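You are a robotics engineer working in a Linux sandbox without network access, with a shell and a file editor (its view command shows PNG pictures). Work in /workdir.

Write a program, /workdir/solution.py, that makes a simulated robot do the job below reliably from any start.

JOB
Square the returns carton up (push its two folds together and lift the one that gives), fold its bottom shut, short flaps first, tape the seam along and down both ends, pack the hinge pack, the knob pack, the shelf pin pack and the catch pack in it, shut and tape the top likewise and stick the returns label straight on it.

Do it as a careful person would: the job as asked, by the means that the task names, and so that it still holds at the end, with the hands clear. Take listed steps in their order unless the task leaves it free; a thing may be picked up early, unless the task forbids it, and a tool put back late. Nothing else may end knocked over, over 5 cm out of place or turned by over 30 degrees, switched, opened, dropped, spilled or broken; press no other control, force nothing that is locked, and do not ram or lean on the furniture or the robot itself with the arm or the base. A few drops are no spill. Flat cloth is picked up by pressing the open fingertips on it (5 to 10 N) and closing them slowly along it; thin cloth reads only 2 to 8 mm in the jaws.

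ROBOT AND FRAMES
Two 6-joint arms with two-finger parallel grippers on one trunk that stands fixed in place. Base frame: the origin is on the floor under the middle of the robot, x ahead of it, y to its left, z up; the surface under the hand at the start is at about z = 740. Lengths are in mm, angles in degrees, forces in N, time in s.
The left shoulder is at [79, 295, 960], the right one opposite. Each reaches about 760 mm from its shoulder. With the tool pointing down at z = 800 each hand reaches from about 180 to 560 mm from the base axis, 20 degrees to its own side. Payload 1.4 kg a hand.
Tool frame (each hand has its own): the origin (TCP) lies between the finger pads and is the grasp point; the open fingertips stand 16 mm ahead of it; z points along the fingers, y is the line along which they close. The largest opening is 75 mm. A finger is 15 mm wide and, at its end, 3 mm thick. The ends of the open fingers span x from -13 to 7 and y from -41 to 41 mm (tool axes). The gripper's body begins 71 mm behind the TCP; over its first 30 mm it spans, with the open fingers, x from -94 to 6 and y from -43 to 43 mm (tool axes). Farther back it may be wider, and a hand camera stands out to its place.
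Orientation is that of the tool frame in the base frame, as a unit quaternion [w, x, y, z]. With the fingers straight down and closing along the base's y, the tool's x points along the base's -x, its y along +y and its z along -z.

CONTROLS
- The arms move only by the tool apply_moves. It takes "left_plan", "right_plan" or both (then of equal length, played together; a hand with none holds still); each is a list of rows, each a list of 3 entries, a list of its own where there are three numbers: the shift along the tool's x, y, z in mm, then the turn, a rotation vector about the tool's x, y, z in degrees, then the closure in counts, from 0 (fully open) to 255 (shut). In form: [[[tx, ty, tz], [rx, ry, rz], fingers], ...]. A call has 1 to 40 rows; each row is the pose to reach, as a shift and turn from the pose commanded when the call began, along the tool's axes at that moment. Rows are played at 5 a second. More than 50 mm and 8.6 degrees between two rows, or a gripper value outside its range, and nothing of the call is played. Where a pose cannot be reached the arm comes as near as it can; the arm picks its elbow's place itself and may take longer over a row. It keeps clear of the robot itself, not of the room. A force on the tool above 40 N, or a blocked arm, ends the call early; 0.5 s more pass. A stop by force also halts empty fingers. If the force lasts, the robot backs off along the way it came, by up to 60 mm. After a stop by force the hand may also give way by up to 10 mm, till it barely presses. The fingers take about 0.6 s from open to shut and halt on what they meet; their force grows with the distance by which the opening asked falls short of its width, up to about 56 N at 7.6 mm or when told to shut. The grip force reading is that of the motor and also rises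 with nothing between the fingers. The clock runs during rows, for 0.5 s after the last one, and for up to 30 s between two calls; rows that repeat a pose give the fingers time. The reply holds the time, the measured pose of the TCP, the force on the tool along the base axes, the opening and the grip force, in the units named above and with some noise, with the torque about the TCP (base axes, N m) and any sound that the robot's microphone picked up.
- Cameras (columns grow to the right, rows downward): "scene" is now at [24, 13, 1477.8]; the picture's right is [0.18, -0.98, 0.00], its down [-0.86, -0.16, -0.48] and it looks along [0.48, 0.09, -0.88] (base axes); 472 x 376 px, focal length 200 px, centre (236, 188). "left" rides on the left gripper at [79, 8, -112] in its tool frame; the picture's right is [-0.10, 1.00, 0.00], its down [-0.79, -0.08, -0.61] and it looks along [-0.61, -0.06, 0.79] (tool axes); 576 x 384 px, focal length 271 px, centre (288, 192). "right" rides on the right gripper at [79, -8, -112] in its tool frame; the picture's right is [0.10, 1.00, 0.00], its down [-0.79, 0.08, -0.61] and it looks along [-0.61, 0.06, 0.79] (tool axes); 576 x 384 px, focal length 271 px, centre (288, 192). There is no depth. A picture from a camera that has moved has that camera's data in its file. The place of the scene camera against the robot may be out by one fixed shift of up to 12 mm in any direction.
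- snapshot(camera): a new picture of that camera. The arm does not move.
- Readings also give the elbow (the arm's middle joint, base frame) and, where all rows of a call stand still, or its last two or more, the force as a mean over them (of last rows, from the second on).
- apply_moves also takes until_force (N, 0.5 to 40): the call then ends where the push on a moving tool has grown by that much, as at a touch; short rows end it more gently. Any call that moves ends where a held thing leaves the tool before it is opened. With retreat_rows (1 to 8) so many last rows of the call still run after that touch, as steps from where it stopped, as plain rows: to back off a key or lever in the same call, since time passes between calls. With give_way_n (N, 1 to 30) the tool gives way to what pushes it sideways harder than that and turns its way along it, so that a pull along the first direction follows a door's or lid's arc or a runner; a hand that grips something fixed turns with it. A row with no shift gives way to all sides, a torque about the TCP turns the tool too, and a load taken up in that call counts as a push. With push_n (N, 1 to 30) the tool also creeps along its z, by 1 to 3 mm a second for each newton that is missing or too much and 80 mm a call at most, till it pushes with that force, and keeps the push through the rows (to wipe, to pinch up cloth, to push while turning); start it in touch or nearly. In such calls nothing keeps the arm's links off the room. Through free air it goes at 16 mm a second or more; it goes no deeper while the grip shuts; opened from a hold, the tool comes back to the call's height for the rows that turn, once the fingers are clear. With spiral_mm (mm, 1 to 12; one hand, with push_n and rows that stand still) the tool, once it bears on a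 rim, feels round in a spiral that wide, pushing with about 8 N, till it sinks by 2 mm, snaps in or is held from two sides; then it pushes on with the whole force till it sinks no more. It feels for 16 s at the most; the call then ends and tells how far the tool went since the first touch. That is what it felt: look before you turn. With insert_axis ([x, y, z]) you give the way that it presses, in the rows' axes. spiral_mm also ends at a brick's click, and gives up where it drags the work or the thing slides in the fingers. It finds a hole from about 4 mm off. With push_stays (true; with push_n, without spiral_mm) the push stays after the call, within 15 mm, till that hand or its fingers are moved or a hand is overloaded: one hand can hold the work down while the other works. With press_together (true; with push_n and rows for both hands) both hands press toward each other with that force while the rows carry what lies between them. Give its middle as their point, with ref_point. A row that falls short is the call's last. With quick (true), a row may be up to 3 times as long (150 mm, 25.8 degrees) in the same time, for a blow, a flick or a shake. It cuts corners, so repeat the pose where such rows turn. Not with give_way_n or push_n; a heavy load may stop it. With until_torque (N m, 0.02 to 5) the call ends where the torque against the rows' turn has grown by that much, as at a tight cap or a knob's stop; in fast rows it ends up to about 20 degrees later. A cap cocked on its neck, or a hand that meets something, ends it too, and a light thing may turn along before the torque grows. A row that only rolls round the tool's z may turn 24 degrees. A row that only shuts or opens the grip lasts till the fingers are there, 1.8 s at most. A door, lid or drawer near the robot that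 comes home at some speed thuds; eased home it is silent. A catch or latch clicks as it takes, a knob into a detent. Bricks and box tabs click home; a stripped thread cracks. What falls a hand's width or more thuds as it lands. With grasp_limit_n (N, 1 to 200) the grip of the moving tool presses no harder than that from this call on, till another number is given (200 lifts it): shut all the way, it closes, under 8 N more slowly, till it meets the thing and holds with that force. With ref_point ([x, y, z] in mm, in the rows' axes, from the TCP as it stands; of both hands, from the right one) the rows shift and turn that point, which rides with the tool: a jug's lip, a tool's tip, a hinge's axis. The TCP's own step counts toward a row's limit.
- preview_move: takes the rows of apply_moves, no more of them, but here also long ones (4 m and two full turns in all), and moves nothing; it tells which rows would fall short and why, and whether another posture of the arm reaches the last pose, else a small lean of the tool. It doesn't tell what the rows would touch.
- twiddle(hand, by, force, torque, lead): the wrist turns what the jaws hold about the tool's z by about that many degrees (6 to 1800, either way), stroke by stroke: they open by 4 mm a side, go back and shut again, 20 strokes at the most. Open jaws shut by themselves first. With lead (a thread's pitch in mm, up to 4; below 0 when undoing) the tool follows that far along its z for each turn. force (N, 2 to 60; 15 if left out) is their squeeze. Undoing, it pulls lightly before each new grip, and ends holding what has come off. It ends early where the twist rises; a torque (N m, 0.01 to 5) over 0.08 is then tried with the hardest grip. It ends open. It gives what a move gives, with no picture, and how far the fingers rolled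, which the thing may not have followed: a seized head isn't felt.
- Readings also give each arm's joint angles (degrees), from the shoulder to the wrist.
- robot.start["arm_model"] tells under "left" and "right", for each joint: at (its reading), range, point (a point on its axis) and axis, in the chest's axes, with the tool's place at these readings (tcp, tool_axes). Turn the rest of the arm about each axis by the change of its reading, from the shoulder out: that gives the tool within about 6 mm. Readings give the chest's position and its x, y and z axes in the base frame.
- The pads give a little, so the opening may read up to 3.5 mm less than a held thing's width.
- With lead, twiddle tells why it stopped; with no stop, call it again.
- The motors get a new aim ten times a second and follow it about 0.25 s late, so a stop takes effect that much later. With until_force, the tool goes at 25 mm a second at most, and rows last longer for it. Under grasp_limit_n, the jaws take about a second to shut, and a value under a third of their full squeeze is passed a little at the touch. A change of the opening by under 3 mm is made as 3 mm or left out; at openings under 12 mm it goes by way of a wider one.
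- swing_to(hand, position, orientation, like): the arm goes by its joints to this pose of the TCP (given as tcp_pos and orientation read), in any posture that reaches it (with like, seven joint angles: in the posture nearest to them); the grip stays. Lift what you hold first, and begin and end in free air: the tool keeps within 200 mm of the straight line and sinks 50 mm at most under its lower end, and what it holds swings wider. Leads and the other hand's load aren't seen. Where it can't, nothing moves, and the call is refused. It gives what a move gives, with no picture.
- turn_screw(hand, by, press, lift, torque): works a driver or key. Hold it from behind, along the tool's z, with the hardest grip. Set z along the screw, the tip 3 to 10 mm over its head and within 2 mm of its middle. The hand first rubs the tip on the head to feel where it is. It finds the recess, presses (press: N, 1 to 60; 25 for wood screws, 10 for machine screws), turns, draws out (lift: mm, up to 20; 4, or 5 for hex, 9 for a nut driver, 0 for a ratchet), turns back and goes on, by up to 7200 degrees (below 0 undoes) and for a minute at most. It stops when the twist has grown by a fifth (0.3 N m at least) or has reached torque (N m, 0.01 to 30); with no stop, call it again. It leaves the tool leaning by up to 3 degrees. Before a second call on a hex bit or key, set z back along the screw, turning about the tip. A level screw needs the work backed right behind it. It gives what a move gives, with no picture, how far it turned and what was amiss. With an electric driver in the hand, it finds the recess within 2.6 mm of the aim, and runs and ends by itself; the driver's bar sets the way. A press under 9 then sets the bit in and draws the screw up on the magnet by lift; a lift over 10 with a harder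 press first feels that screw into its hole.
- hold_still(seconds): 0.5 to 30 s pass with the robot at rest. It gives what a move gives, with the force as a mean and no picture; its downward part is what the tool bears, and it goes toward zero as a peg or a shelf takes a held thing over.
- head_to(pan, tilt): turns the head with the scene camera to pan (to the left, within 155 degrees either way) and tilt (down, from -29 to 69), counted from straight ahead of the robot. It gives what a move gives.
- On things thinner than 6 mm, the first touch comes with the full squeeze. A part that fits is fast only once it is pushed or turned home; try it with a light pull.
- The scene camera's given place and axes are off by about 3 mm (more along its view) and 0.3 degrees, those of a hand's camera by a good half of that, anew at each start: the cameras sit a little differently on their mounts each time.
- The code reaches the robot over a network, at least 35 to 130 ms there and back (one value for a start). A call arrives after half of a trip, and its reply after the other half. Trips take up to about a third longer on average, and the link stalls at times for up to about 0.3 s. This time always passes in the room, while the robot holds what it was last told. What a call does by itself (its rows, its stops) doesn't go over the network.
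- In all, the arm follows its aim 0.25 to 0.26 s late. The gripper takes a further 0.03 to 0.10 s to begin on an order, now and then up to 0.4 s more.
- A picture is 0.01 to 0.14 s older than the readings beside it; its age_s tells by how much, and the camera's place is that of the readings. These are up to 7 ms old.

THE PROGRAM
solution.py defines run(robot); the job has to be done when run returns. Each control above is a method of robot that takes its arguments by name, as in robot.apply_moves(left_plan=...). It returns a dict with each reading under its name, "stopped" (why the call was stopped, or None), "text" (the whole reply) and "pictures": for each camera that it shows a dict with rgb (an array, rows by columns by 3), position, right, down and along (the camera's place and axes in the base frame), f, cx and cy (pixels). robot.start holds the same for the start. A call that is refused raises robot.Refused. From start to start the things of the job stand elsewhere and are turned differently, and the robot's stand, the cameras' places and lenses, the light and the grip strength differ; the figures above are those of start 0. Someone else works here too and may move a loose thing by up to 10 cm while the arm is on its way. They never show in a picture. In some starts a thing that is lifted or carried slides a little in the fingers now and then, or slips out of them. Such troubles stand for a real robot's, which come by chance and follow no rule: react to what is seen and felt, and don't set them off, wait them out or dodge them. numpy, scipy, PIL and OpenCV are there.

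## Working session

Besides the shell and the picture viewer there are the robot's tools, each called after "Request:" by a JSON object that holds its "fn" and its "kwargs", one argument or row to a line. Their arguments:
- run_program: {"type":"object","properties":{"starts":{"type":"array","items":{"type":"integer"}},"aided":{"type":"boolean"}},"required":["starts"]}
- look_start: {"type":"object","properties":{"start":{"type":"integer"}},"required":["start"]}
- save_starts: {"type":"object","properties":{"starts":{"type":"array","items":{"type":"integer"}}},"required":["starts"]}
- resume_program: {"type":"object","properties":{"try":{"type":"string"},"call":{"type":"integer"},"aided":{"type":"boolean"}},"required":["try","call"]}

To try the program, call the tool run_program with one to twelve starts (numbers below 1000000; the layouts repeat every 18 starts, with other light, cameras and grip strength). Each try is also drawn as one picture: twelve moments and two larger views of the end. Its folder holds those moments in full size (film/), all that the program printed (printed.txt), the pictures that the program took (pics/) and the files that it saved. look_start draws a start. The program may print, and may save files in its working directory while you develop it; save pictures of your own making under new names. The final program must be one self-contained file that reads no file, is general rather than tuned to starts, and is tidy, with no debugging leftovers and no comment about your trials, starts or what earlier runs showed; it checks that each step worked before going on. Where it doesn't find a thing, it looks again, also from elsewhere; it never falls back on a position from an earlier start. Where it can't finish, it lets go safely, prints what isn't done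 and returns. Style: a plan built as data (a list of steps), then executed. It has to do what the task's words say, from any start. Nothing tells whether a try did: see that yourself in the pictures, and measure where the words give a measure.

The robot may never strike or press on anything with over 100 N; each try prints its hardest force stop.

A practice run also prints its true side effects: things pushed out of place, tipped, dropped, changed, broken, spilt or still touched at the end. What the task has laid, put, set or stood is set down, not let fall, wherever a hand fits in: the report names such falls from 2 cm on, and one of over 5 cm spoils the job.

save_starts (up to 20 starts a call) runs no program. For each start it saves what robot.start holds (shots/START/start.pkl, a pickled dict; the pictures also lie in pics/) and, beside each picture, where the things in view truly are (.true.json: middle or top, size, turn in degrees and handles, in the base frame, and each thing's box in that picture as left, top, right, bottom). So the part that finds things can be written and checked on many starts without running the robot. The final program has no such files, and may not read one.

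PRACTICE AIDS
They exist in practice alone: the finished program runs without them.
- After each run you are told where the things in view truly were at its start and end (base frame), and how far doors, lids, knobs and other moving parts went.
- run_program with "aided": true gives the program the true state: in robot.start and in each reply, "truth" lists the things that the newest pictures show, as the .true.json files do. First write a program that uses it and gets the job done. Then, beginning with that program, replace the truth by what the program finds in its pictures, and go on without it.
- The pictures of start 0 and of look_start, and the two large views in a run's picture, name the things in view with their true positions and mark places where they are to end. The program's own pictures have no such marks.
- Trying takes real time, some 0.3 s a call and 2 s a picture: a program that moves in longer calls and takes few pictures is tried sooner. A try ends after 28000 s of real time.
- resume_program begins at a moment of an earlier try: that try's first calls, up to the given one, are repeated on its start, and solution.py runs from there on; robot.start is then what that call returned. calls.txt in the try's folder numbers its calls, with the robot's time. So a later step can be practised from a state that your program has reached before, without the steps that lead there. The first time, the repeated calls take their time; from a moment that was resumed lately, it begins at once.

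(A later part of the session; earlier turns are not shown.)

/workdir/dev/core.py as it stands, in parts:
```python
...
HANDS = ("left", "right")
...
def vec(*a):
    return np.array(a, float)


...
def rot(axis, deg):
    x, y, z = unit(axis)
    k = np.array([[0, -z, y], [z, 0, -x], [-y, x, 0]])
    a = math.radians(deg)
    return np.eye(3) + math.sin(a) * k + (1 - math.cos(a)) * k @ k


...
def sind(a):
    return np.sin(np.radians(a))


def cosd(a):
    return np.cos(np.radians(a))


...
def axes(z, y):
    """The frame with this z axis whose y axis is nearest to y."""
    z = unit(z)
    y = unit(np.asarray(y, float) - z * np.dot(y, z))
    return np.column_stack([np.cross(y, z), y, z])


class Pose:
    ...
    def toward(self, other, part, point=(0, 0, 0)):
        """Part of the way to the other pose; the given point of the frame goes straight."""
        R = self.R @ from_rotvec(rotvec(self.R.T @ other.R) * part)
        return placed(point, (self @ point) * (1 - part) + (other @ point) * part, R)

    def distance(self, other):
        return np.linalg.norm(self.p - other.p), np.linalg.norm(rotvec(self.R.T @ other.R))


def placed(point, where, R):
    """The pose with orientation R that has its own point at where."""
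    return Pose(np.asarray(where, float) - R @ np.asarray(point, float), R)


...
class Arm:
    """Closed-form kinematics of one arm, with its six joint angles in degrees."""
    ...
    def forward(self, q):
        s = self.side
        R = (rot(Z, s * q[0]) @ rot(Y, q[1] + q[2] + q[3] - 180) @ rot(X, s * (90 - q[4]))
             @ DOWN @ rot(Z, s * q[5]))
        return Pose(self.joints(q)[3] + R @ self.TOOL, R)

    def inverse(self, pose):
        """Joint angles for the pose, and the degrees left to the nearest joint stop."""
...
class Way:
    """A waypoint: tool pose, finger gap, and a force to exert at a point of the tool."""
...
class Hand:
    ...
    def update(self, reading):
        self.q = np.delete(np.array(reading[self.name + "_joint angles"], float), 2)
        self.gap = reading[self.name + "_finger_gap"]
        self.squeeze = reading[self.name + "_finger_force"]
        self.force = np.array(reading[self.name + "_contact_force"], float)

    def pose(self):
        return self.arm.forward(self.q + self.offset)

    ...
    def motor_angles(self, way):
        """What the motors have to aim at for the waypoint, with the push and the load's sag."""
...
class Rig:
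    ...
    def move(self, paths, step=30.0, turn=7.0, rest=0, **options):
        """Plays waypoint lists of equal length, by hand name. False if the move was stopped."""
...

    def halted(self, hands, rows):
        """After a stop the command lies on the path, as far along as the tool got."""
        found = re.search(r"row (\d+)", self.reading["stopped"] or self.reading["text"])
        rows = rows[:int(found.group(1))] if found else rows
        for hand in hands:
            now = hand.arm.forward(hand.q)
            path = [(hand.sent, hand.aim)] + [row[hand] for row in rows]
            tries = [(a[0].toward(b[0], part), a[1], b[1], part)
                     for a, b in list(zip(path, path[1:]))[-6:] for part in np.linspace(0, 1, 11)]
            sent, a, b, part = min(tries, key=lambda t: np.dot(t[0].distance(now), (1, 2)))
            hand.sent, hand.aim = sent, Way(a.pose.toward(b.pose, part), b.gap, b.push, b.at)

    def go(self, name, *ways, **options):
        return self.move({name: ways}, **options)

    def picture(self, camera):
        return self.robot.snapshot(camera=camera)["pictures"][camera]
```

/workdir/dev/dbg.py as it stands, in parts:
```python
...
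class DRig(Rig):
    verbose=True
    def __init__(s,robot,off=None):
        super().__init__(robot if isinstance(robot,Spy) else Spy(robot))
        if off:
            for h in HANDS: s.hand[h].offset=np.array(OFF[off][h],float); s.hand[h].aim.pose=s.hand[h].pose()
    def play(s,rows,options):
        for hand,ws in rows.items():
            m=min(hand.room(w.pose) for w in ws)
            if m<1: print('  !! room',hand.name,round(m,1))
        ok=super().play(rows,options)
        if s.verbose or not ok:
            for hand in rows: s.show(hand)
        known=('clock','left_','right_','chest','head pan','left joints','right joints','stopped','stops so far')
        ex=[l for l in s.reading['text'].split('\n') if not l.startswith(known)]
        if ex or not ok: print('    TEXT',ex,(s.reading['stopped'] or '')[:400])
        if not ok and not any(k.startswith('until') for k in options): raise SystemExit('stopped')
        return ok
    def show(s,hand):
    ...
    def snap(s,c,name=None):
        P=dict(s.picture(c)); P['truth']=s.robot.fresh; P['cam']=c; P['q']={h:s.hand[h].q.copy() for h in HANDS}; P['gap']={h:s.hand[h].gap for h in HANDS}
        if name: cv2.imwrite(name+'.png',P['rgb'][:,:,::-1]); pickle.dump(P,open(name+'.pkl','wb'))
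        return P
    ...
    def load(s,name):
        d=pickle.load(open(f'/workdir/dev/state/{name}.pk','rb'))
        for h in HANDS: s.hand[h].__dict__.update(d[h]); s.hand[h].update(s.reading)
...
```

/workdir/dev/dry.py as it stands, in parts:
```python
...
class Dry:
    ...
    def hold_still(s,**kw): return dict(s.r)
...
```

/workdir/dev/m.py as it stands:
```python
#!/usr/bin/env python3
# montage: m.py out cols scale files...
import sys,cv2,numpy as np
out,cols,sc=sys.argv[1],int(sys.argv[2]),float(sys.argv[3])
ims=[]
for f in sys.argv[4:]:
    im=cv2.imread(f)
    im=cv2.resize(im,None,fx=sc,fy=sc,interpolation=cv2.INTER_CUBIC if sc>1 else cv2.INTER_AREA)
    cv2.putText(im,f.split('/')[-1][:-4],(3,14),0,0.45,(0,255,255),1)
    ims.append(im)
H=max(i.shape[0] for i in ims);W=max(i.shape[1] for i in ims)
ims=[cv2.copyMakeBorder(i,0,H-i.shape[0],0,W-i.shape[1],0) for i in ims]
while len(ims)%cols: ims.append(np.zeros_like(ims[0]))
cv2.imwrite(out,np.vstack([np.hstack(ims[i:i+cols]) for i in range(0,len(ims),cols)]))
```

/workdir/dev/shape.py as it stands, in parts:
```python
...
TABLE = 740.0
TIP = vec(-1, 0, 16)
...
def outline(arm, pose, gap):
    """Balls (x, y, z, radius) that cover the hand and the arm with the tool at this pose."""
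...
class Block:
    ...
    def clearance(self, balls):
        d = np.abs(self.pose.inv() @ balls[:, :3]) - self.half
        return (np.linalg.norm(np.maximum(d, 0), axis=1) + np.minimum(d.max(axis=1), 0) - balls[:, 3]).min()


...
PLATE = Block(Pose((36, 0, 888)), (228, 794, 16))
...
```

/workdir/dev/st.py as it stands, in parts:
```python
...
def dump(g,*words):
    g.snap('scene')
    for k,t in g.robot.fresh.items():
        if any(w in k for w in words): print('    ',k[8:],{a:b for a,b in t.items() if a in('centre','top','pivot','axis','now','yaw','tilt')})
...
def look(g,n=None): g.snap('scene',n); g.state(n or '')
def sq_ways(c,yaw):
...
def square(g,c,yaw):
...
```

```bash
cd /workdir; ./lg | cut -c1-200
```

```text
/workdir/runs/019_start5
[1] l p=392 39 781 e=-0 2 0|1 -0 -0 F=-1 0 1 g=0/40 q=23 43 102 23 58 29
[1] r p=394 -373 798 e=2 -1 2|-0 0 -0 F=-0 -0 1 g=30/0 q=-22 45 90 59 61 -24
[2] l p=391 22 757 e=-1 2 1|0 0 -1 F=-3 1 1 g=0/40 q=25 47 100 19 58 31
[2] r p=391 -361 769 e=-1 -3 -2|-0 0 1 F=3 -3 -2 g=30/1 q=-21 48 93 53 61 -23
[3] l p=386 20 756 e=-6 -5 1|0 1 -1 F=2 11 -0 g=0/39 q=26 47 101 19 58 31
[3] r p=396 -351 806 e=4 4 -4|0 -1 1 F=1 -13 -1 g=31/5 q=-20 43 92 58 60 -22
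[4] l p=389 26 755 e=-3 1 -1|1 0 -0 F=1 1 -2 g=0/39 q=25 47 101 18 58 31
[4] r p=392 -196 923 e=-0 4 1|1 -0 1 F=-4 -2 0 g=30/1 q=10 24 89 66 76 11
   ## sq bw=92 lw=88 carton:[392, -89, 744] y-90 t1
[6] l p=392 -128 759 e=0 -2 3|-1 -1 -1 F=-4 4 0 g=0/39 q=40 61 74 23 63 48
[6] r p=393 -345 922 e=1 6 -0|1 -0 -1 F=-4 1 -0 g=30/0 q=-12 26 86 71 77 -10
   ## sh bw=89 lw=91 carton:[397, -242, 745] y-91 t1
SAVED sh at call 7
[8] l p=392 -126 758 e=-0 -0 2|-0 0 -0 F=-1 4 1 g=0/40 q=40 61 74 24 63 48
[8] r p=391 -300 913 e=-1 -2 0|0 0 0 F=-0 -4 2 g=30/1 q=-4 25 90 68 78 -4
   ## o105 bw=69 Fbf=1 ltf=1 lw=111 carton:[395, -251, 746] y-92 t2
[10] l p=393 -34 953 e=1 2 -2|0 0 1 F=1 0 -2 g=0/40 q=32 34 75 54 61 39
   ##  bw=71 Fbf=1 ltf=1 lw=109 carton:[393, -247, 742] y-91 t0
[12] r p=390 -235 874 e=-2 -7 5|-1 0 1 F=-0 -3 19 g=30/0 q=6 26 97 58 80 7
   ## o135 bw=45 Fbf=1 lw=135 rw=135 carton:[393, -247, 742] y-91 t0
[14] r p=390 -235 873 e=-2 -7 4|-5 -0 1 F=0 -0 14 g=30/0 q=8 26 97 57 83 8
    TEXT [] stopped in row 6 (right hand): the force on the tool passed its limit at 51 N (the readings are from after the stop); the commanded pose is now the measured one
```

```bash
cd /workdir; python3 - <<'E'
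s=open('dev/core.py').read()
old=s[s.index('    def halted'):s.index('    def go(')]
new='''    def halted(self, hands, rows):
        """After a stop the command is the measured pose, or lies on the path as far as the tool got."""
        text = self.reading["stopped"] or self.reading["text"]
        found = re.search(r"row (\\d+)", text)
        rows = rows[:int(found.group(1))] if found else rows
        for hand in hands:
            now = hand.arm.forward(hand.q)
            path = [(hand.sent, hand.aim)] + [row[hand] for row in rows]
            tries = [(a[0].toward(b[0], part), a[1], b[1], part)
                     for a, b in list(zip(path, path[1:]))[-6:] for part in np.linspace(0, 1, 11)]
            sent, a, b, part = min(tries, key=lambda t: np.dot(t[0].distance(now), (1, 2)))
            hand.sent, hand.aim = sent, Way(a.pose.toward(b.pose, part), b.gap, b.push, b.at)
            if "now the measured" in text:
                hand.sent, hand.aim = now, Way(hand.pose(), b.gap)

'''
open('dev/core.py','w').write(s.replace(old,new))
s=open('dev/dbg.py').read()
s=s.replace("        if not ok and not any(k.startswith('until') for k in options): raise SystemExit('stopped')\n","        s.keep()\n        if not ok and s.abort and not any(k.startswith('until') for k in options): raise SystemExit('stopped')\n")
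s=s.replace("    verbose=True\n","    verbose=True; abort=True; mem={}\n    def keep(s):\n        s.mem[s.robot.n]=pickle.dumps(({h:s.hand[h].__dict__ for h in HANDS},s.robot.truth)); pickle.dump(s.mem,open('states.pk','wb'))\n    def resume(s,run,call):\n        import glob\n        s.mem=pickle.load(open(glob.glob(f'/workdir/runs/{run:03d}_*/states.pk')[0],'rb')); s.mem={k:v for k,v in s.mem.items() if k<=call}\n        d,T=pickle.loads(s.mem[max(s.mem)]); s.robot.n=call; s.robot.truth={**T,**s.robot.truth}\n        for h in HANDS: s.hand[h].__dict__.update(d[h]); s.hand[h].update(s.reading)\n        return s\n")
open('dev/dbg.py','w').write(s)
E
cat > solution.py <<'E'
import sys; sys.path.insert(0,'/workdir/dev')
from st import *
def run(robot):
    g=DRig(robot,5); g.robot.n=13
    l,r=sq_ways((393,-97),-90)
    for h,w in ((g.left,l(-60,200)),(g.right,r(135,150,-3,0,5))): h.aim=w; h.sent=h.arm.forward(h.motor_angles(w))
    robot.hold_still(seconds=1); g.robot.n+=1
    for t in (125,110,95,80):
        g.go('right',*[r(k,150,-3,0,0) for k in (t+8,t)],step=10,rest=2); look(g)
    g.go('right',*[r(t,150,-1,0,0) for t in np.linspace(80,55,5)],r(55,170,10),r(55,170,50),step=10,rest=2); look(g,'free')
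    g.robot.hold_still(seconds=20); look(g,'late')
    robot.head_to(pan=150,tilt=-20)
E
```

```text
(no output)
```

Request:
{"fn": "resume_program", "kwargs": {
  "try": "019_start5",
  "call": 13,
  "aided": true
}}

```text
start 5: the program ran to its end; ended at 72 s after 14 calls; force stops 0; side effects: none; picture: runs/020_start5/film.png
truly, at the start (base frame, mm): returns carton middle [393.0, -97.0, 742.0], turned -90.0 degrees; hinge pack middle [292.0, 218.0, 760.0], turned 31.0 degrees; returns carton inside top [346.0, -97.0, 823.0], turned -90.0 degrees; knob pack middle [344.0, 339.0, 759.0], turned 170.0 degrees; shelf pin pack middle [500.0, 291.0, 755.0], turned 85.0 degrees; catch pack middle [422.0, 123.0, 757.0], turned 173.0 degrees; returns label middle [558.0, 144.0, 815.0], turned -94.0 degrees; returns carton left bottom flap middle [304.0, -67.0, 748.0], turned to 0.0 degrees (shut 90.0, open 0.0); returns carton front bottom flap middle [300.0, -97.0, 742.0], turned to 0.0 degrees (shut 90.0, open 0.0); returns carton left wall middle [394.0, -67.0, 748.0], turned to 2.0 degrees (shut 90.0, open 0.0); returns carton back bottom flap middle [299.0, -257.0, 751.0], turned to 0.0 degrees (shut 90.0, open 0.0); returns carton back wall middle [393.0, -257.0, 751.0], turned to 178.0 degrees (shut 90.0, open 0.0); returns carton left top flap middle [483.0, -67.0, 748.0], turned to 0.0 degrees (shut 90.0, open 0.0); returns carton front top flap middle [487.0, -97.0, 742.0], turned to 0.0 degrees (shut 90.0, open 0.0); returns carton back top flap middle [487.0, -257.0, 751.0], turned to 0.0 degrees (shut 90.0, open 0.0); label feeder middle [583.0, 142.0, 777.0], turned -94.0 degrees
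truly, at the end (base frame, mm): returns carton middle [393.0, -247.0, 742.0], turned -91.0 degrees; hinge pack middle [292.0, 218.0, 760.0], turned 31.0 degrees; knob pack middle [344.0, 339.0, 759.0], turned 170.0 degrees; shelf pin pack middle [500.0, 291.0, 755.0], turned 85.0 degrees; catch pack middle [422.0, 123.0, 757.0], turned 173.0 degrees; returns label middle [558.0, 144.0, 815.0], turned -94.0 degrees; returns carton back wall middle [391.0, -328.0, 883.0], turned to 120.7 degrees (shut 90.0, open 0.0); returns carton right wall middle [390.0, -399.0, 812.0], turned to 59.3 degrees (shut 90.0, open 0.0); returns carton right top flap middle [480.0, -401.0, 811.0], turned to -0.0 degrees (shut 90.0, open 0.0); returns carton back top flap middle [485.0, -330.0, 883.0], turned to 0.0 degrees (shut 90.0, open 0.0); red tape gun middle [398.0, -488.0, 769.0], turned -16.0 degrees; returns carton right bottom flap middle [300.0, -397.0, 811.0], turned to -0.0 degrees (shut 90.0, open 0.0); returns carton back bottom flap middle [298.0, -326.0, 883.0], turned to 0.0 degrees (shut 90.0, open 0.0); returns carton left wall middle [395.0, -176.0, 814.0], turned to 59.3 degrees (shut 90.0, open 0.0); returns carton left bottom flap middle [305.0, -174.0, 814.0], turned to 0.0 degrees (shut 90.0, open 0.0); returns carton left top flap middle [485.0, -179.0, 813.0], turned to 1.1 degrees (shut 90.0, open 0.0)
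truly, parts that move: returns carton left bottom flap turns from 90 (shut) to 0 (open) degrees: 0 at the start, 0 to 0 on the way, 0 at the end; returns carton front bottom flap turns from 90 (shut) to 0 (open) degrees: 0 at the start, 0 to 0.6 on the way, 0.6 at the end; returns carton left wall turns from 90 (shut) to 0 (open) degrees: 2 at the start, 2 to 135 on the way, 59.3 at the end; returns carton back bottom flap turns from 90 (shut) to 0 (open) degrees: 0 at the start, 0 to 0 on the way, 0 at the end; returns carton back wall turns from 90 (shut) to 0 (open) degrees: 178 at the start, 45 to 178 on the way, 120.7 at the end; returns carton left top flap turns from 90 (shut) to 0 (open) degrees: 0 at the start, 0 to 1.1 on the way, 1.1 at the end; returns carton front top flap turns from 90 (shut) to 0 (open) degrees: 0 at the start, 0 to 0.1 on the way, 0.1 at the end; returns carton back top flap turns from 90 (shut) to 0 (open) degrees: 0 at the start, 0 to 0 on the way, 0 at the end
```

```bash
cd /workdir; ./lg | cut -c1-200
```

```text
/workdir/runs/020_start5
[15] r p=392 -249 886 e=-0 -0 -1|-0 0 -1 F=0 1 -1 g=30/0 q=4 26 95 61 79 5
   ##  bw=50 Fbf=1 lw=130 rw=130 carton:[393, -247, 742] y-91 t0
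[17] r p=392 -284 906 e=-0 1 -1|0 0 -1 F=-1 0 -1 g=30/0 q=-2 25 92 66 78 -0
   ##  bw=64 Fbf=1 ltf=1 lw=116 carton:[393, -247, 742] y-91 t0
[19] r p=392 -325 919 e=0 1 1|0 -0 -1 F=-1 1 0 g=30/0 q=-8 25 88 69 78 -6
   ##  bw=81 Fbf=1 ltf=1 lw=99 carton:[393, -247, 742] y-91 t0
[21] r p=392 -369 920 e=-0 -1 2|-1 0 -1 F=-3 1 2 g=30/0 q=-15 28 84 73 77 -14
   ##  bw=96 Fbf=1 ltf=1 lw=84 carton:[393, -247, 742] y-91 t0 red tape gun:[398, -488, 769] y-16 t0
  !! room right -2.3
[23] r p=408 -466 943 e=16 -11 -5|-3 -4 -0 F=-5 3 -0 g=30/0 q=-29 41 59 88 72 -29
   ## free bw=121 ltf=1 lw=59 carton:[393, -247, 742] y-91 t0 red tape gun:[398, -488, 769] y-16 t0
   ## late bw=121 ltf=1 lw=59 carton:[393, -247, 742] y-91 t0 red tape gun:[398, -488, 769] y-16 t0
```

```bash
cd /workdir; cat > dev/srch3.py <<'E'
from shape import *
import itertools
np.set_printoptions(precision=0,suppress=True,linewidth=200)
arms={h:Arm(h) for h in HANDS}
def tool(h,c,gam,phi,cam):
    n=Y*arms[h].side   # into the carton
    R=rot(Y,phi)@axes(n*cosd(gam)-Z*sind(gam),X*cam*arms[h].side)
    return placed(TIP,c-n*114,R)
def ev(h,c,gam,p0,p1,cam,zs):
    m=99;cl=99;pl=99
    for t in np.linspace(0,1,7):
        P=tool(h,vec(c[0],c[1],np.interp(t,(0,.5,1),zs)),gam,p0+(p1-p0)*t,cam)
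        m=min(m,arms[h].inverse(P)[1])
        if m<0: return m,0,0
        B=outline(arms[h],P,75); cl=min(cl,(B[:,2]-B[:,3]).min()-TABLE); pl=min(pl,PLATE.clearance(B))
    return m,cl,pl
if __name__=='__main__':
  for zs,name in (((824,905,873),'lying->up, top away'),((873,905,824),'up->lying top away (or reverse of toward)'),((824,890,800),'lying->upright'),((800,890,824),'upright<-lying')):
    print(name)
    for h in ('right',):
      for x in (360,400,440):
        for y in (-150,-100,-50,0,50,100,150):
            best=[]
            for cam in (1,-1):
              for gam in range(10,61,5):
                for p0 in range(-90,1,10):
                    m,cl,pl=ev(h,(x,y),gam,p0,p0+90,cam,zs)
                    if m>0 and cl>15 and pl>30: best.append((round(m),cam,gam,p0,round(cl),round(pl)))
            print(x,y,sorted(best)[::-1][:3])
E
cd dev; time python3 srch3.py; python3 -c "
from srch3 import *
for cam in (1,-1): print(cam,tool('right',vec(400,0,850),40,0,cam).R[:,0]*100)"
```

```text
lying->up, top away
360 -150 [(1, 1, 60, -60, 30, 31), (1, 1, 55, -60, 25, 41), (1, 1, 50, -60, 20, 53)]
360 -100 [(7, 1, 50, -60, 20, 33)]
360 -50 [(9, -1, 20, -60, 31, 35), (4, 1, 45, -50, 19, 57), (2, 1, 50, -50, 25, 50)]
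360 0 [(12, -1, 20, -50, 40, 39), (11, -1, 25, -50, 43, 35), (11, -1, 15, -50, 36, 47)]
360 50 [(15, -1, 25, -40, 52, 57), (12, -1, 40, -50, 49, 35), (12, -1, 35, -50, 49, 32)]
360 100 [(19, -1, 40, -50, 49, 37), (17, -1, 35, -40, 53, 64), (17, -1, 30, -40, 53, 59)]
360 150 [(26, -1, 40, -50, 49, 41), (21, -1, 45, -50, 49, 45), (21, -1, 35, -50, 49, 38)]
400 -150 [(6, 1, 55, -70, 20, 41), (6, 1, 50, -70, 17, 56)]
400 -100 [(4, 1, 50, -70, 17, 46), (4, -1, 30, -70, 28, 35), (1, 1, 50, -60, 20, 67)]
400 -50 [(7, 1, 50, -60, 20, 58), (6, -1, 15, -70, 23, 70), (5, 1, 55, -60, 25, 48)]
400 0 [(11, -1, 15, -50, 36, 77), (10, 1, 50, -60, 20, 55), (9, 1, 55, -60, 25, 46)]
400 50 [(16, -1, 30, -50, 47, 64), (16, -1, 25, -50, 43, 68), (13, -1, 20, -50, 40, 73)]
400 100 [(21, -1, 35, -50, 49, 65), (19, -1, 30, -50, 47, 66), (15, -1, 30, -40, 53, 67)]
400 150 [(24, -1, 35, -50, 49, 68), (21, -1, 30, -50, 47, 70), (20, -1, 45, -60, 44, 40)]
440 -150 []
440 -100 [(6, 1, 50, -70, 17, 76), (5, 1, 55, -70, 20, 71), (3, 1, 60, -70, 23, 59)]
440 -50 [(8, -1, 20, -70, 25, 77), (5, -1, 15, -70, 23, 75), (4, 1, 50, -70, 17, 79)]
440 0 [(14, -1, 20, -60, 31, 74), (12, -1, 15, -60, 29, 75), (11, -1, 25, -60, 34, 74)]
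440 50 [(13, -1, 20, -50, 40, 71), (12, -1, 35, -60, 39, 72), (12, -1, 25, -50, 43, 67)]
440 100 [(17, -1, 30, -50, 47, 64), (17, -1, 25, -50, 43, 70), (16, -1, 40, -60, 42, 67)]
440 150 [(21, -1, 30, -50, 47, 63), (18, -1, 40, -60, 42, 63), (18, -1, 35, -60, 39, 69)]
up->lying top away (or reverse of toward)
360 -150 [(17, 1, 45, -70, 41, 49), (15, 1, 50, -70, 50, 47), (13, 1, 40, -70, 32, 52)]
360 -100 [(16, 1, 40, -70, 32, 52), (15, 1, 45, -60, 32, 69), (15, 1, 40, -60, 24, 71)]
360 -50 [(18, 1, 35, -60, 15, 73), (15, 1, 40, -60, 24, 64), (13, 1, 40, -50, 17, 72)]
360 0 [(17, 1, 40, -50, 17, 75), (16, 1, 35, -60, 15, 62), (14, 1, 45, -50, 24, 75)]
360 50 [(18, -1, 30, -40, 47, 70), (15, -1, 60, -60, 60, 56), (15, -1, 25, -40, 43, 73)]
360 100 [(22, -1, 55, -60, 60, 57), (22, -1, 45, -50, 54, 73), (21, -1, 35, -40, 49, 68)]
360 150 [(30, -1, 45, -50, 54, 69), (29, -1, 50, -60, 59, 59), (28, -1, 40, -50, 53, 73)]
400 -150 [(14, 1, 60, -70, 67, 51), (14, 1, 55, -70, 60, 61), (14, 1, 50, -70, 50, 73)]
400 -100 [(20, 1, 45, -70, 41, 71), (20, 1, 40, -70, 32, 75), (17, 1, 50, -70, 50, 59)]
400 -50 [(18, 1, 35, -60, 15, 70), (18, 1, 35, -70, 23, 76), (17, 1, 40, -60, 24, 72)]
400 0 [(24, 1, 35, -60, 15, 73), (23, 1, 40, -60, 24, 74), (20, 1, 45, -60, 32, 75)]
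400 50 [(21, -1, 30, -50, 53, 70), (18, -1, 35, -50, 53, 68), (17, -1, 50, -60, 59, 68)]
400 100 [(24, -1, 45, -60, 59, 68), (24, -1, 35, -50, 53, 68), (23, -1, 40, -60, 58, 66)]
400 150 [(32, -1, 45, -60, 59, 69), (28, -1, 40, -60, 58, 70), (27, -1, 40, -50, 53, 61)]
440 -150 [(15, 1, 40, -80, 42, 68), (14, 1, 45, -80, 51, 71), (10, 1, 35, -80, 33, 64)]
440 -100 [(14, 1, 50, -70, 50, 70), (14, 1, 45, -70, 41, 68), (14, 1, 35, -80, 33, 70)]
440 -50 [(22, 1, 35, -70, 23, 68), (21, 1, 40, -70, 32, 70), (19, 1, 45, -70, 41, 72)]
440 0 [(20, 1, 35, -60, 15, 65), (19, -1, 25, -60, 48, 68), (17, 1, 40, -60, 24, 65)]
440 50 [(24, -1, 30, -60, 58, 70), (23, -1, 35, -60, 58, 68), (20, -1, 25, -60, 48, 72)]
440 100 [(26, -1, 35, -60, 58, 67), (24, -1, 40, -60, 58, 63), (23, -1, 30, -60, 58, 70)]
440 150 [(28, -1, 35, -60, 58, 65), (25, -1, 40, -60, 58, 59), (25, -1, 30, -60, 58, 69)]
lying->upright
360 -150 [(13, 1, 55, -60, 25, 41), (12, 1, 50, -60, 16, 53), (11, 1, 60, -60, 30, 31)]
360 -100 [(13, 1, 50, -60, 16, 33), (7, 1, 55, -50, 15, 58), (6, 1, 60, -50, 23, 53)]
360 -50 [(11, -1, 25, -50, 24, 53), (10, 1, 55, -50, 15, 46), (9, -1, 30, -50, 29, 45)]
360 0 [(15, -1, 20, -40, 16, 64), (12, -1, 25, -40, 19, 64), (11, -1, 25, -50, 24, 35)]
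360 50 [(16, -1, 35, -40, 25, 63), (16, -1, 30, -40, 23, 59), (15, -1, 25, -40, 19, 57)]
360 100 [(21, -1, 50, -50, 30, 47), (21, -1, 35, -40, 25, 64), (20, -1, 45, -50, 30, 42)]
360 150 [(29, -1, 45, -50, 30, 45), (26, -1, 40, -50, 29, 41), (24, -1, 50, -50, 30, 50)]
400 -150 [(17, 1, 50, -70, 17, 56), (13, 1, 55, -70, 20, 41), (6, 1, 60, -60, 30, 57)]
400 -100 [(12, 1, 50, -60, 16, 67), (11, 1, 60, -60, 30, 46), (11, 1, 55, -60, 25, 55)]
400 -50 [(16, 1, 50, -60, 16, 58), (15, -1, 25, -60, 24, 57), (14, 1, 55, -60, 25, 48)]
400 0 [(17, -1, 25, -50, 24, 64), (14, -1, 30, -50, 29, 64), (11, -1, 35, -50, 29, 63)]
400 50 [(20, -1, 35, -50, 29, 62), (19, -1, 30, -50, 29, 64), (17, -1, 55, -60, 36, 31)]
400 100 [(23, -1, 40, -50, 29, 61), (23, -1, 35, -50, 29, 65), (19, -1, 55, -60, 36, 37)]
400 150 [(28, -1, 40, -50, 29, 58), (25, -1, 50, -60, 35, 40), (24, -1, 35, -50, 29, 63)]
440 -150 [(11, 1, 60, -70, 23, 65), (11, 1, 55, -70, 20, 65), (10, 1, 50, -70, 17, 62)]
440 -100 [(11, 1, 50, -70, 17, 67), (10, -1, 30, -70, 28, 67), (7, 1, 55, -70, 20, 69)]
440 -50 [(9, 1, 50, -60, 16, 60), (8, 1, 55, -60, 25, 60), (7, -1, 35, -60, 34, 61)]
440 0 [(15, 1, 50, -60, 16, 62), (13, -1, 40, -60, 34, 62), (13, -1, 35, -60, 34, 63)]
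440 50 [(18, -1, 25, -50, 24, 57), (16, -1, 45, -60, 35, 59), (15, -1, 30, -50, 29, 53)]
440 100 [(21, -1, 30, -50, 29, 55), (20, -1, 45, -60, 35, 56), (17, -1, 40, -60, 34, 61)]
440 150 [(21, -1, 40, -60, 34, 57), (21, -1, 30, -50, 29, 55), (18, -1, 35, -50, 29, 46)]
upright<-lying
360 -150 []
360 -100 []
360 -50 [(7, -1, 25, -50, 19, 40), (7, -1, 20, -50, 16, 55)]
360 0 [(12, -1, 20, -40, 24, 56), (9, -1, 25, -40, 28, 51), (6, -1, 30, -40, 29, 49)]
360 50 [(17, -1, 30, -40, 29, 45), (15, -1, 25, -40, 28, 45), (13, -1, 35, -40, 29, 47)]
360 100 [(21, -1, 35, -40, 29, 48), (17, -1, 30, -40, 29, 46), (15, -1, 40, -40, 29, 52)]
360 150 [(23, -1, 40, -40, 29, 55), (20, -1, 50, -50, 26, 31), (20, -1, 35, -40, 29, 52)]
400 -150 []
400 -100 [(3, -1, 35, -60, 15, 41)]
400 -50 []
400 0 [(16, -1, 20, -50, 16, 69), (13, -1, 25, -50, 19, 65), (10, -1, 30, -50, 23, 57)]
400 50 [(15, -1, 25, -40, 28, 62), (14, -1, 35, -50, 25, 52), (12, -1, 40, -50, 25, 50)]
400 100 [(20, -1, 40, -50, 25, 53), (17, -1, 30, -40, 29, 60), (16, -1, 35, -50, 25, 56)]
400 150 [(25, -1, 40, -50, 25, 58), (21, -1, 35, -50, 25, 60), (20, -1, 50, -60, 22, 30)]
440 -150 []
440 -100 []
440 -50 [(3, -1, 35, -60, 15, 64), (2, -1, 40, -60, 18, 60), (0, -1, 45, -60, 20, 53)]
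440 0 [(7, -1, 45, -60, 20, 54), (7, -1, 40, -60, 18, 60), (6, -1, 35, -60, 15, 66)]
440 50 [(18, -1, 25, -50, 19, 61), (13, -1, 20, -50, 16, 64), (12, -1, 30, -50, 23, 57)]
440 100 [(20, -1, 30, -50, 23, 58), (17, -1, 25, -50, 19, 64), (14, -1, 45, -60, 20, 59)]
440 150 [(21, -1, 30, -50, 23, 58), (18, -1, 25, -50, 19, 64), (17, -1, 40, -60, 18, 59)]
1 [ 0. 64. 77.]
-1 [  0. -64. -77.]
real	0m39.321s
user	0m39.072s
sys	0m0.123s
```

```bash
cd /workdir; cat >> dev/st.py <<'E'
def overfold(g,l,r,s):
    g.move({'left':[l(-s,0,3)]*3,'right':[r(86,s,0,3),r(95,s,-2,3),r(105,s,-3,3,5)]},step=10,rest=1)
    g.go('left',l(-s+20,10),l(-s+60,160),l(-s+120,200))
    g.go('right',*[r(t,s,-3,0,4) for t in np.linspace(105,132,5)],step=8,rest=2); look(g)
    g.go('right',*[r(t,s,-2) for t in np.linspace(132,56,12)],r(56,s+15,10),r(56,s+15,50),step=12,rest=1); look(g,'free')
GR={'right':(50,1),'left':(30,-1)}
def palm(h,M,phi,d=0,f=0,z=0,gr=None):
    """M: carton middle, y along the seam (to the left); two fingertips on the end wall"""
    gam,cam=(gr or GR)[h]; s=1 if h=='right' else -1; n=Y*s
    R=rot(Y,phi)@axes(n*cosd(gam)-Z*sind(gam),X*cam*s)
    tip=vec(7 if cam>0 else -8,0,16)
    return Way(M@placed(tip,-n*(114+d),R)+Z*z,75,M.R@n*f,tip)
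E
cat > solution.py <<'E'
import sys; sys.path.insert(0,'/workdir/dev')
from st import *
def run(robot):
    g=DRig(robot,5); g.verbose=False
    c=g.robot.truth['returns carton']
    l,r=square(g,c['centre'],c['yaw']); overfold(g,l,r,30); g.verbose=True
    c=g.robot.truth['returns carton']; M=Pose((*c['centre'][:2],824),rot(Z,c['yaw']+90))
    P={'left':-50,'right':-60}
    both=lambda M,**k:{h:palm(h,M,P[h],**k) for h in HANDS}
    g.move({'left':[palm('left',M,-50,d=30,z=100),palm('left',M,-50,d=5,z=0)],'right':[palm('right',M,-60,d=90,z=100),palm('right',M,-60,d=85,z=-5)]},rest=2); look(g,'pre')
    g.move({'left':[palm('left',M,-50,d=0)]*2+[palm('left',M,-50,f=7)],'right':[palm('right',M,-60,d=55,z=-5),palm('right',M,-60,d=10),palm('right',M,-60,f=7)]},step=6,rest=3); look(g,'sq')
    def at(a,z): return both(Pose((M.p[0],M.p[1],740+z+84*cosd(a)+133*sind(a)),M.R@rot(Y,a)),f=7)
    def seq(L,**k): g.move({h:[w[h] for w in L] for h in HANDS},**k)
    seq([at(0,15)],step=8,rest=1); look(g,'lift')
    seq([at(a,15) for a in np.linspace(5,45,9)],step=10,turn=5,rest=1); look(g,'r45')
    seq([at(a,15) for a in np.linspace(50,90,9)],step=10,turn=5,rest=1); look(g,'r90')
    seq([at(90,0)],step=5,rest=2); look(g,'down')
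    N=Pose((M.p[0],M.p[1],873),M.R@rot(Y,90))
    seq([both(N,d=0),both(N,d=45)],step=6,rest=1); look(g,'rel'); dump(g,'carton')
    robot.head_to(pan=150,tilt=-20)
E
```

```text
(no output)
```

Request:
{"fn": "run_program", "kwargs": {
  "starts": [5],
  "aided": true
}}

```text
start 5: the program ran to its end; ended at 63 s after 26 calls; force stops 0; side effects: returns back top is still touched; picture: runs/021_start5/film.png
truly, at the start (base frame, mm): returns carton middle [393.0, -97.0, 742.0], turned -90.0 degrees; hinge pack middle [292.0, 218.0, 760.0], turned 31.0 degrees; returns carton inside top [346.0, -97.0, 823.0], turned -90.0 degrees; knob pack middle [344.0, 339.0, 759.0], turned 170.0 degrees; shelf pin pack middle [500.0, 291.0, 755.0], turned 85.0 degrees; catch pack middle [422.0, 123.0, 757.0], turned 173.0 degrees; returns label middle [558.0, 144.0, 815.0], turned -94.0 degrees; returns carton left bottom flap middle [304.0, -67.0, 748.0], turned to 0.0 degrees (shut 90.0, open 0.0); returns carton front bottom flap middle [300.0, -97.0, 742.0], turned to 0.0 degrees (shut 90.0, open 0.0); returns carton left wall middle [394.0, -67.0, 748.0], turned to 2.0 degrees (shut 90.0, open 0.0); returns carton back bottom flap middle [299.0, -257.0, 751.0], turned to 0.0 degrees (shut 90.0, open 0.0); returns carton back wall middle [393.0, -257.0, 751.0], turned to 178.0 degrees (shut 90.0, open 0.0); returns carton left top flap middle [483.0, -67.0, 748.0], turned to 0.0 degrees (shut 90.0, open 0.0); returns carton front top flap middle [487.0, -97.0, 742.0], turned to 0.0 degrees (shut 90.0, open 0.0); returns carton back top flap middle [487.0, -257.0, 751.0], turned to 0.0 degrees (shut 90.0, open 0.0); label feeder middle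 [583.0, 142.0, 777.0], turned -94.0 degrees
truly, at the end (base frame, mm): returns carton middle [369.0, -83.0, 747.0], turned -87.0 degrees; hinge pack middle [292.0, 218.0, 760.0], turned 31.0 degrees; returns carton inside top [322.0, -89.0, 829.0], turned -87.0 degrees; knob pack middle [344.0, 339.0, 759.0], turned 170.0 degrees; shelf pin pack middle [500.0, 291.0, 755.0], turned 85.0 degrees; catch pack middle [422.0, 123.0, 757.0], turned 173.0 degrees; returns label middle [558.0, 144.0, 815.0], turned -94.0 degrees; returns carton back wall middle [375.0, -217.0, 838.0], turned to 144.2 degrees (shut 90.0, open 0.0); returns carton right wall middle [377.0, -261.0, 786.0], turned to 35.8 degrees (shut 90.0, open 0.0); returns carton right top flap middle [467.0, -256.0, 786.0], turned to -0.0 degrees (shut 90.0, open 0.0); returns carton back top flap middle [469.0, -212.0, 838.0], turned to 0.0 degrees (shut 90.0, open 0.0); returns carton left wall middle [367.0, -39.0, 799.0], turned to 35.8 degrees (shut 90.0, open 0.0); returns carton left top flap middle [457.0, -35.0, 799.0], turned to 1.3 degrees (shut 90.0, open 0.0); returns carton back bottom flap middle [281.0, -221.0, 838.0], turned to 0.0 degrees (shut 90.0, open 0.0); returns carton left bottom flap middle [277.0, -43.0, 799.0], turned to -0.0 degrees (shut 90.0, open 0.0); returns carton front top flap middle [463.0, -78.0, 747.0], turned to 0.3 degrees (shut 90.0, open 0.0)
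truly, parts that move: returns carton left bottom flap turns from 90 (shut) to 0 (open) degrees: 0 at the start, 0 to 0 on the way, -0 at the end; returns carton front bottom flap turns from 90 (shut) to 0 (open) degrees: 0 at the start, 0 to 0.4 on the way, 0.4 at the end; returns carton left wall turns from 90 (shut) to 0 (open) degrees: 2 at the start, 2 to 135 on the way, 35.8 at the end; returns carton back bottom flap turns from 90 (shut) to 0 (open) degrees: 0 at the start, 0 to 0 on the way, 0 at the end; returns carton back wall turns from 90 (shut) to 0 (open) degrees: 178 at the start, 45 to 178 on the way, 144.2 at the end; returns carton left top flap turns from 90 (shut) to 0 (open) degrees: 0 at the start, 0 to 1.9 on the way, 1.3 at the end; returns carton front top flap turns from 90 (shut) to 0 (open) degrees: 0 at the start, 0 to 0.3 on the way, 0.3 at the end; returns carton back top flap turns from 90 (shut) to 0 (open) degrees: 0 at the start, 0 to 0 on the way, 0 at the end
```

```bash
cd /workdir; ./lg | cut -c1-200; R=$(ls -d runs/* | tail -1); python3 dev/m.py v/a.png 4 1 $R/{pre,sq,lift,r45,r90,down,rel}.png
```

```text
/workdir/runs/021_start5
   ##  bw=45 lw=135 rw=135 carton:[390, -128, 742] y-91 t0
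   ## free bw=114 ltf=1 lw=66 carton:[390, -127, 742] y-91 t0 red tape gun:[398, -488, 769] y-16 t0
[11] l p=391 11 822 e=-1 1 -2|0 1 -0 F=-1 2 2 g=75/0 q=34 34 147 -66 58 -64
[11] r p=380 -342 820 e=1 -0 -3|-0 0 -0 F=-2 -1 2 g=75/0 q=-38 35 136 -11 23 44
   ## pre bw=114 ltf=1 lw=66 carton:[390, -127, 742] y-91 t0 red tape gun:[398, -488, 769] y-16 t0
[13] l p=392 2 826 e=0 -3 1|-0 -0 -0 F=-2 8 3 g=75/0 q=35 35 146 -66 60 -64
[13] r p=380 -254 828 e=-1 2 -0|0 1 0 F=-1 -6 2 g=75/0 q=-22 33 153 -49 31 72
   ## sq bw=91 ltf=1 lw=89 carton:[391, -119, 742] y-90 t0
[15] l p=393 1 841 e=1 -4 1|-0 -1 -0 F=2 5 -3 g=75/0 q=35 31 146 -64 60 -64
[15] r p=381 -255 842 e=-0 2 -1|0 -0 0 F=0 -5 -3 g=75/0 q=-22 29 153 -46 31 72
   ## lift bw=91 ltf=1 lw=89 carton:[391, -120, 742] y-90 t0
[17] l p=394 -0 914 e=2 -5 4|-1 -2 -1 F=-3 6 0 g=75/0 q=28 17 117 6 40 -47
[17] r p=385 -254 917 e=-1 3 1|0 -2 1 F=-3 -4 0 g=75/0 q=-18 16 118 47 45 67
   ## r45 bw=94 ltf=1 lw=86 carton:[383, -110, 742] y-90 t0
  !! room right -1.5
[19] l p=394 -2 892 e=1 -7 3|-2 -1 -1 F=-5 0 -0 g=75/0 q=23 45 80 53 20 -41
[19] r p=406 -249 894 e=14 8 -1|2 -5 -1 F=-4 0 3 g=75/0 q=-14 45 84 86 52 77
   ## r90 bw=133 ltf=1 lw=47 carton:[375, -96, 742] y-88 t0
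  !! room right -0.7
[21] l p=393 -2 878 e=0 -7 4|-2 -1 -1 F=-0 0 1 g=75/0 q=23 47 80 51 20 -41
[21] r p=401 -249 885 e=9 8 5|2 -3 -1 F=0 -0 2 g=75/0 q=-14 46 85 87 52 77
   ## down bw=138 ltf=1 lw=42 carton:[371, -83, 743] y-88 t1
  !! room right -4.4
[23] l p=393 49 875 e=-1 -1 2|-0 0 0 F=-2 -0 0 g=75/0 q=16 47 80 65 22 -55
[23] r p=409 -306 865 e=18 -5 -14|-2 -6 -0 F=-3 1 1 g=75/0 q=-20 50 78 88 60 72
   ## rel bw=144 ltf=1 lw=36 carton:[369, -83, 747] y-87 t3 red tape gun:[398, -488, 769] y-16 t0
     carton {'centre': [369.0, -83.0, 747.0], 'yaw': -87.0, 'tilt': 3}
     carton inside {'top': [322.0, -89.0, 829.0], 'yaw': -87.0}
     carton back wall {'centre': [375.0, -217.0, 838.0], 'axis': [-1.0, -0.05, 0.0], 'pivot': [380.0, -326.0, 831.0], 'now': 144.2}
     carton back top flap {'centre': [469.0, -212.0, 838.0], 'axis': [-0.05, 1.0, 0.05], 'pivot': [428.0, -214.0, 838.0], 'now': 0.0}
     carton left wall {'centre': [367.0, -39.0, 799.0], 'axis': [-1.0, -0.05, 0.0], 'pivot': [370.0, -107.0, 842.0], 'now': 35.8}
     carton left top flap {'centre': [457.0, -35.0, 799.0], 'axis': [-0.04, 0.84, -0.55], 'pivot': [416.0, -37.0, 799.0], 'now': 1.3}
     carton right bottom flap {'centre': [287.0, -265.0, 786.0], 'axis': [-0.04, 0.84, -0.55], 'pivot': [328.0, -263.0, 786.0], 'now': -0.0}
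     carton back bottom flap {'centre': [281.0, -221.0, 838.0], 'axis': [0.05, -1.0, -0.05], 'pivot': [322.0, -219.0, 838.0], 'now': 0.0}
     carton left bottom flap {'centre': [277.0, -43.0, 799.0], 'axis': [0.04, -0.84, 0.55], 'pivot': [318.0, -41.0, 799.0], 'now': -0.0}
     carton front top flap {'centre': [463.0, -78.0, 747.0], 'axis': [0.05, -1.0, -0.05], 'pivot': [422.0, -80.0, 747.0], 'now': 0.3}
```

View /workdir/v/a.png

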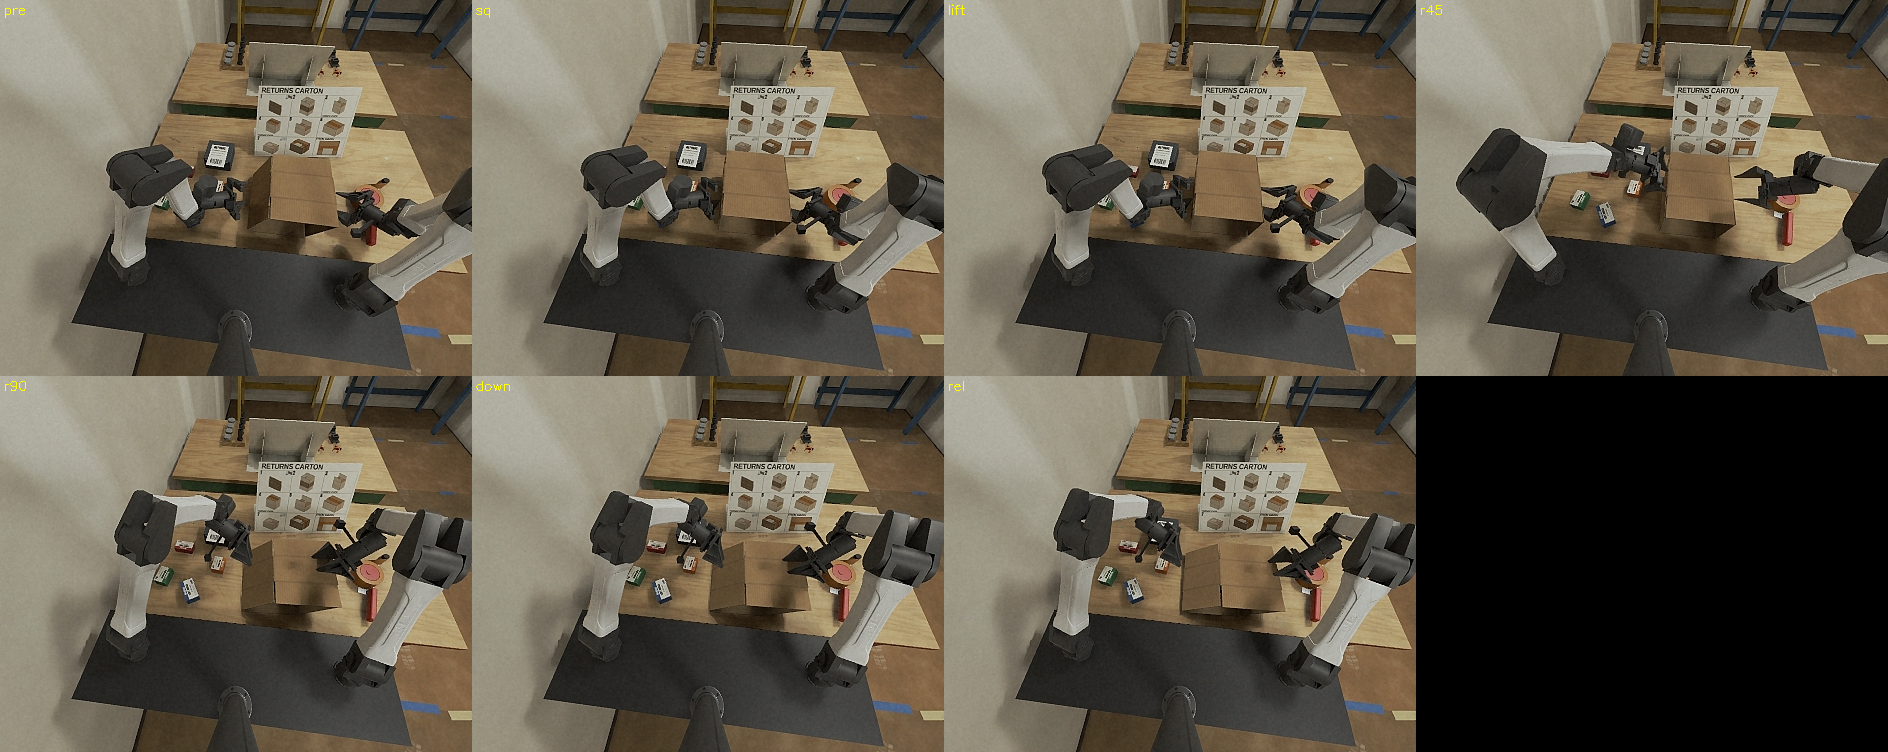

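```bash
cd /workdir; cat > solution.py <<'E'
import sys; sys.path.insert(0,'/workdir/dev')
from st import *
def run(robot):
    g=DRig(robot,5).resume(21,14)
    M=Pose((390,-127,824),rot(Z,-1))
    P={'left':-50,'right':-60}
    both=lambda M,**k:{h:palm(h,M,P[h],**k) for h in HANDS}
    def at(a,z,f=13): return both(Pose((M.p[0],M.p[1],740+z+84*cosd(a)+133*sind(a)),M.R@rot(Y,a)),f=f)
    def seq(L,**k): g.move({h:[w[h] for w in L] for h in HANDS},**k)
    seq([at(0,0)],step=8,rest=3); look(g,'sq')
    seq([at(0,15)],step=5,rest=3); look(g,'lift')
    seq([at(0,40)],step=5,rest=3); look(g,'lift2'); g.snap('left','L'); g.snap('right','R')
    g.robot.hold_still(seconds=5); look(g)
    seq([at(a,15) for a in np.linspace(5,45,9)],step=10,turn=5,rest=1); look(g,'r45')
    seq([at(a,15) for a in np.linspace(50,80,7)],step=10,turn=5,rest=1); look(g,'r90')
    seq([at(80,-12)],step=5,rest=2); look(g,'down')
    N=Pose((M.p[0],M.p[1],873),M.R@rot(Y,80))
    seq([both(N,d=0),both(N,d=45)],step=6,rest=1); look(g,'rel'); dump(g,'carton')
    robot.head_to(pan=150,tilt=-20)
E
```

```text
(no output)
```

Request:
{"fn": "resume_program", "kwargs": {
  "try": "021_start5",
  "call": 14,
  "aided": true
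}}

```text
start 5: the program ran to its end; ended at 75 s after 20 calls; force stops 0; side effects: returns left top is still touched; returns back top is still touched; returns front bottom is still touched; picture: runs/022_start5/film.png
truly, at the start (base frame, mm): returns carton middle [393.0, -97.0, 742.0], turned -90.0 degrees; hinge pack middle [292.0, 218.0, 760.0], turned 31.0 degrees; returns carton inside top [346.0, -97.0, 823.0], turned -90.0 degrees; knob pack middle [344.0, 339.0, 759.0], turned 170.0 degrees; shelf pin pack middle [500.0, 291.0, 755.0], turned 85.0 degrees; catch pack middle [422.0, 123.0, 757.0], turned 173.0 degrees; returns label middle [558.0, 144.0, 815.0], turned -94.0 degrees; returns carton left bottom flap middle [304.0, -67.0, 748.0], turned to 0.0 degrees (shut 90.0, open 0.0); returns carton front bottom flap middle [300.0, -97.0, 742.0], turned to 0.0 degrees (shut 90.0, open 0.0); returns carton left wall middle [394.0, -67.0, 748.0], turned to 2.0 degrees (shut 90.0, open 0.0); returns carton back bottom flap middle [299.0, -257.0, 751.0], turned to 0.0 degrees (shut 90.0, open 0.0); returns carton back wall middle [393.0, -257.0, 751.0], turned to 178.0 degrees (shut 90.0, open 0.0); returns carton left top flap middle [483.0, -67.0, 748.0], turned to 0.0 degrees (shut 90.0, open 0.0); returns carton front top flap middle [487.0, -97.0, 742.0], turned to 0.0 degrees (shut 90.0, open 0.0); returns carton back top flap middle [487.0, -257.0, 751.0], turned to 0.0 degrees (shut 90.0, open 0.0); label feeder middle [583.0, 142.0, 777.0], turned -94.0 degrees
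truly, at the end (base frame, mm): returns carton middle [288.0, 3.0, 804.0], turned -68.0 degrees; returns carton left top flap middle [366.0, 88.0, 806.0], turned to -1.1 degrees (shut 90.0, open 0.0); returns carton left wall middle [294.0, 58.0, 850.0], turned to 38.3 degrees (shut 90.0, open 0.0); returns carton back top flap middle [458.0, -62.0, 846.0], turned to 0.0 degrees (shut 90.0, open 0.0); returns carton back wall middle [383.0, -93.0, 893.0], turned to 141.7 degrees (shut 90.0, open 0.0); returns carton left bottom flap middle [221.0, 29.0, 894.0], turned to -0.0 degrees (shut 90.0, open 0.0); returns carton front bottom flap middle [212.0, -28.0, 850.0], turned to 0.4 degrees (shut 90.0, open 0.0); returns carton back bottom flap middle [307.0, -124.0, 940.0], turned to 0.0 degrees (shut 90.0, open 0.0)
truly, parts that move: returns carton left bottom flap turns from 90 (shut) to 0 (open) degrees: 0 at the start, 0 to 0 on the way, -0 at the end; returns carton front bottom flap turns from 90 (shut) to 0 (open) degrees: 0 at the start, 0 to 0.4 on the way, 0.4 at the end; returns carton left wall turns from 90 (shut) to 0 (open) degrees: 2 at the start, 2 to 135 on the way, 38.3 at the end; returns carton back bottom flap turns from 90 (shut) to 0 (open) degrees: 0 at the start, 0 to 0 on the way, 0 at the end; returns carton back wall turns from 90 (shut) to 0 (open) degrees: 178 at the start, 45 to 178 on the way, 141.7 at the end; returns carton left top flap turns from 90 (shut) to 0 (open) degrees: 0 at the start, -1.4 to 1.9 on the way, -1.1 at the end; returns carton front top flap turns from 90 (shut) to 0 (open) degrees: 0 at the start, 0 to 4 on the way, 3.7 at the end; returns carton back top flap turns from 90 (shut) to 0 (open) degrees: 0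 at the start, 0 to 0 on the way, 0 at the end
```

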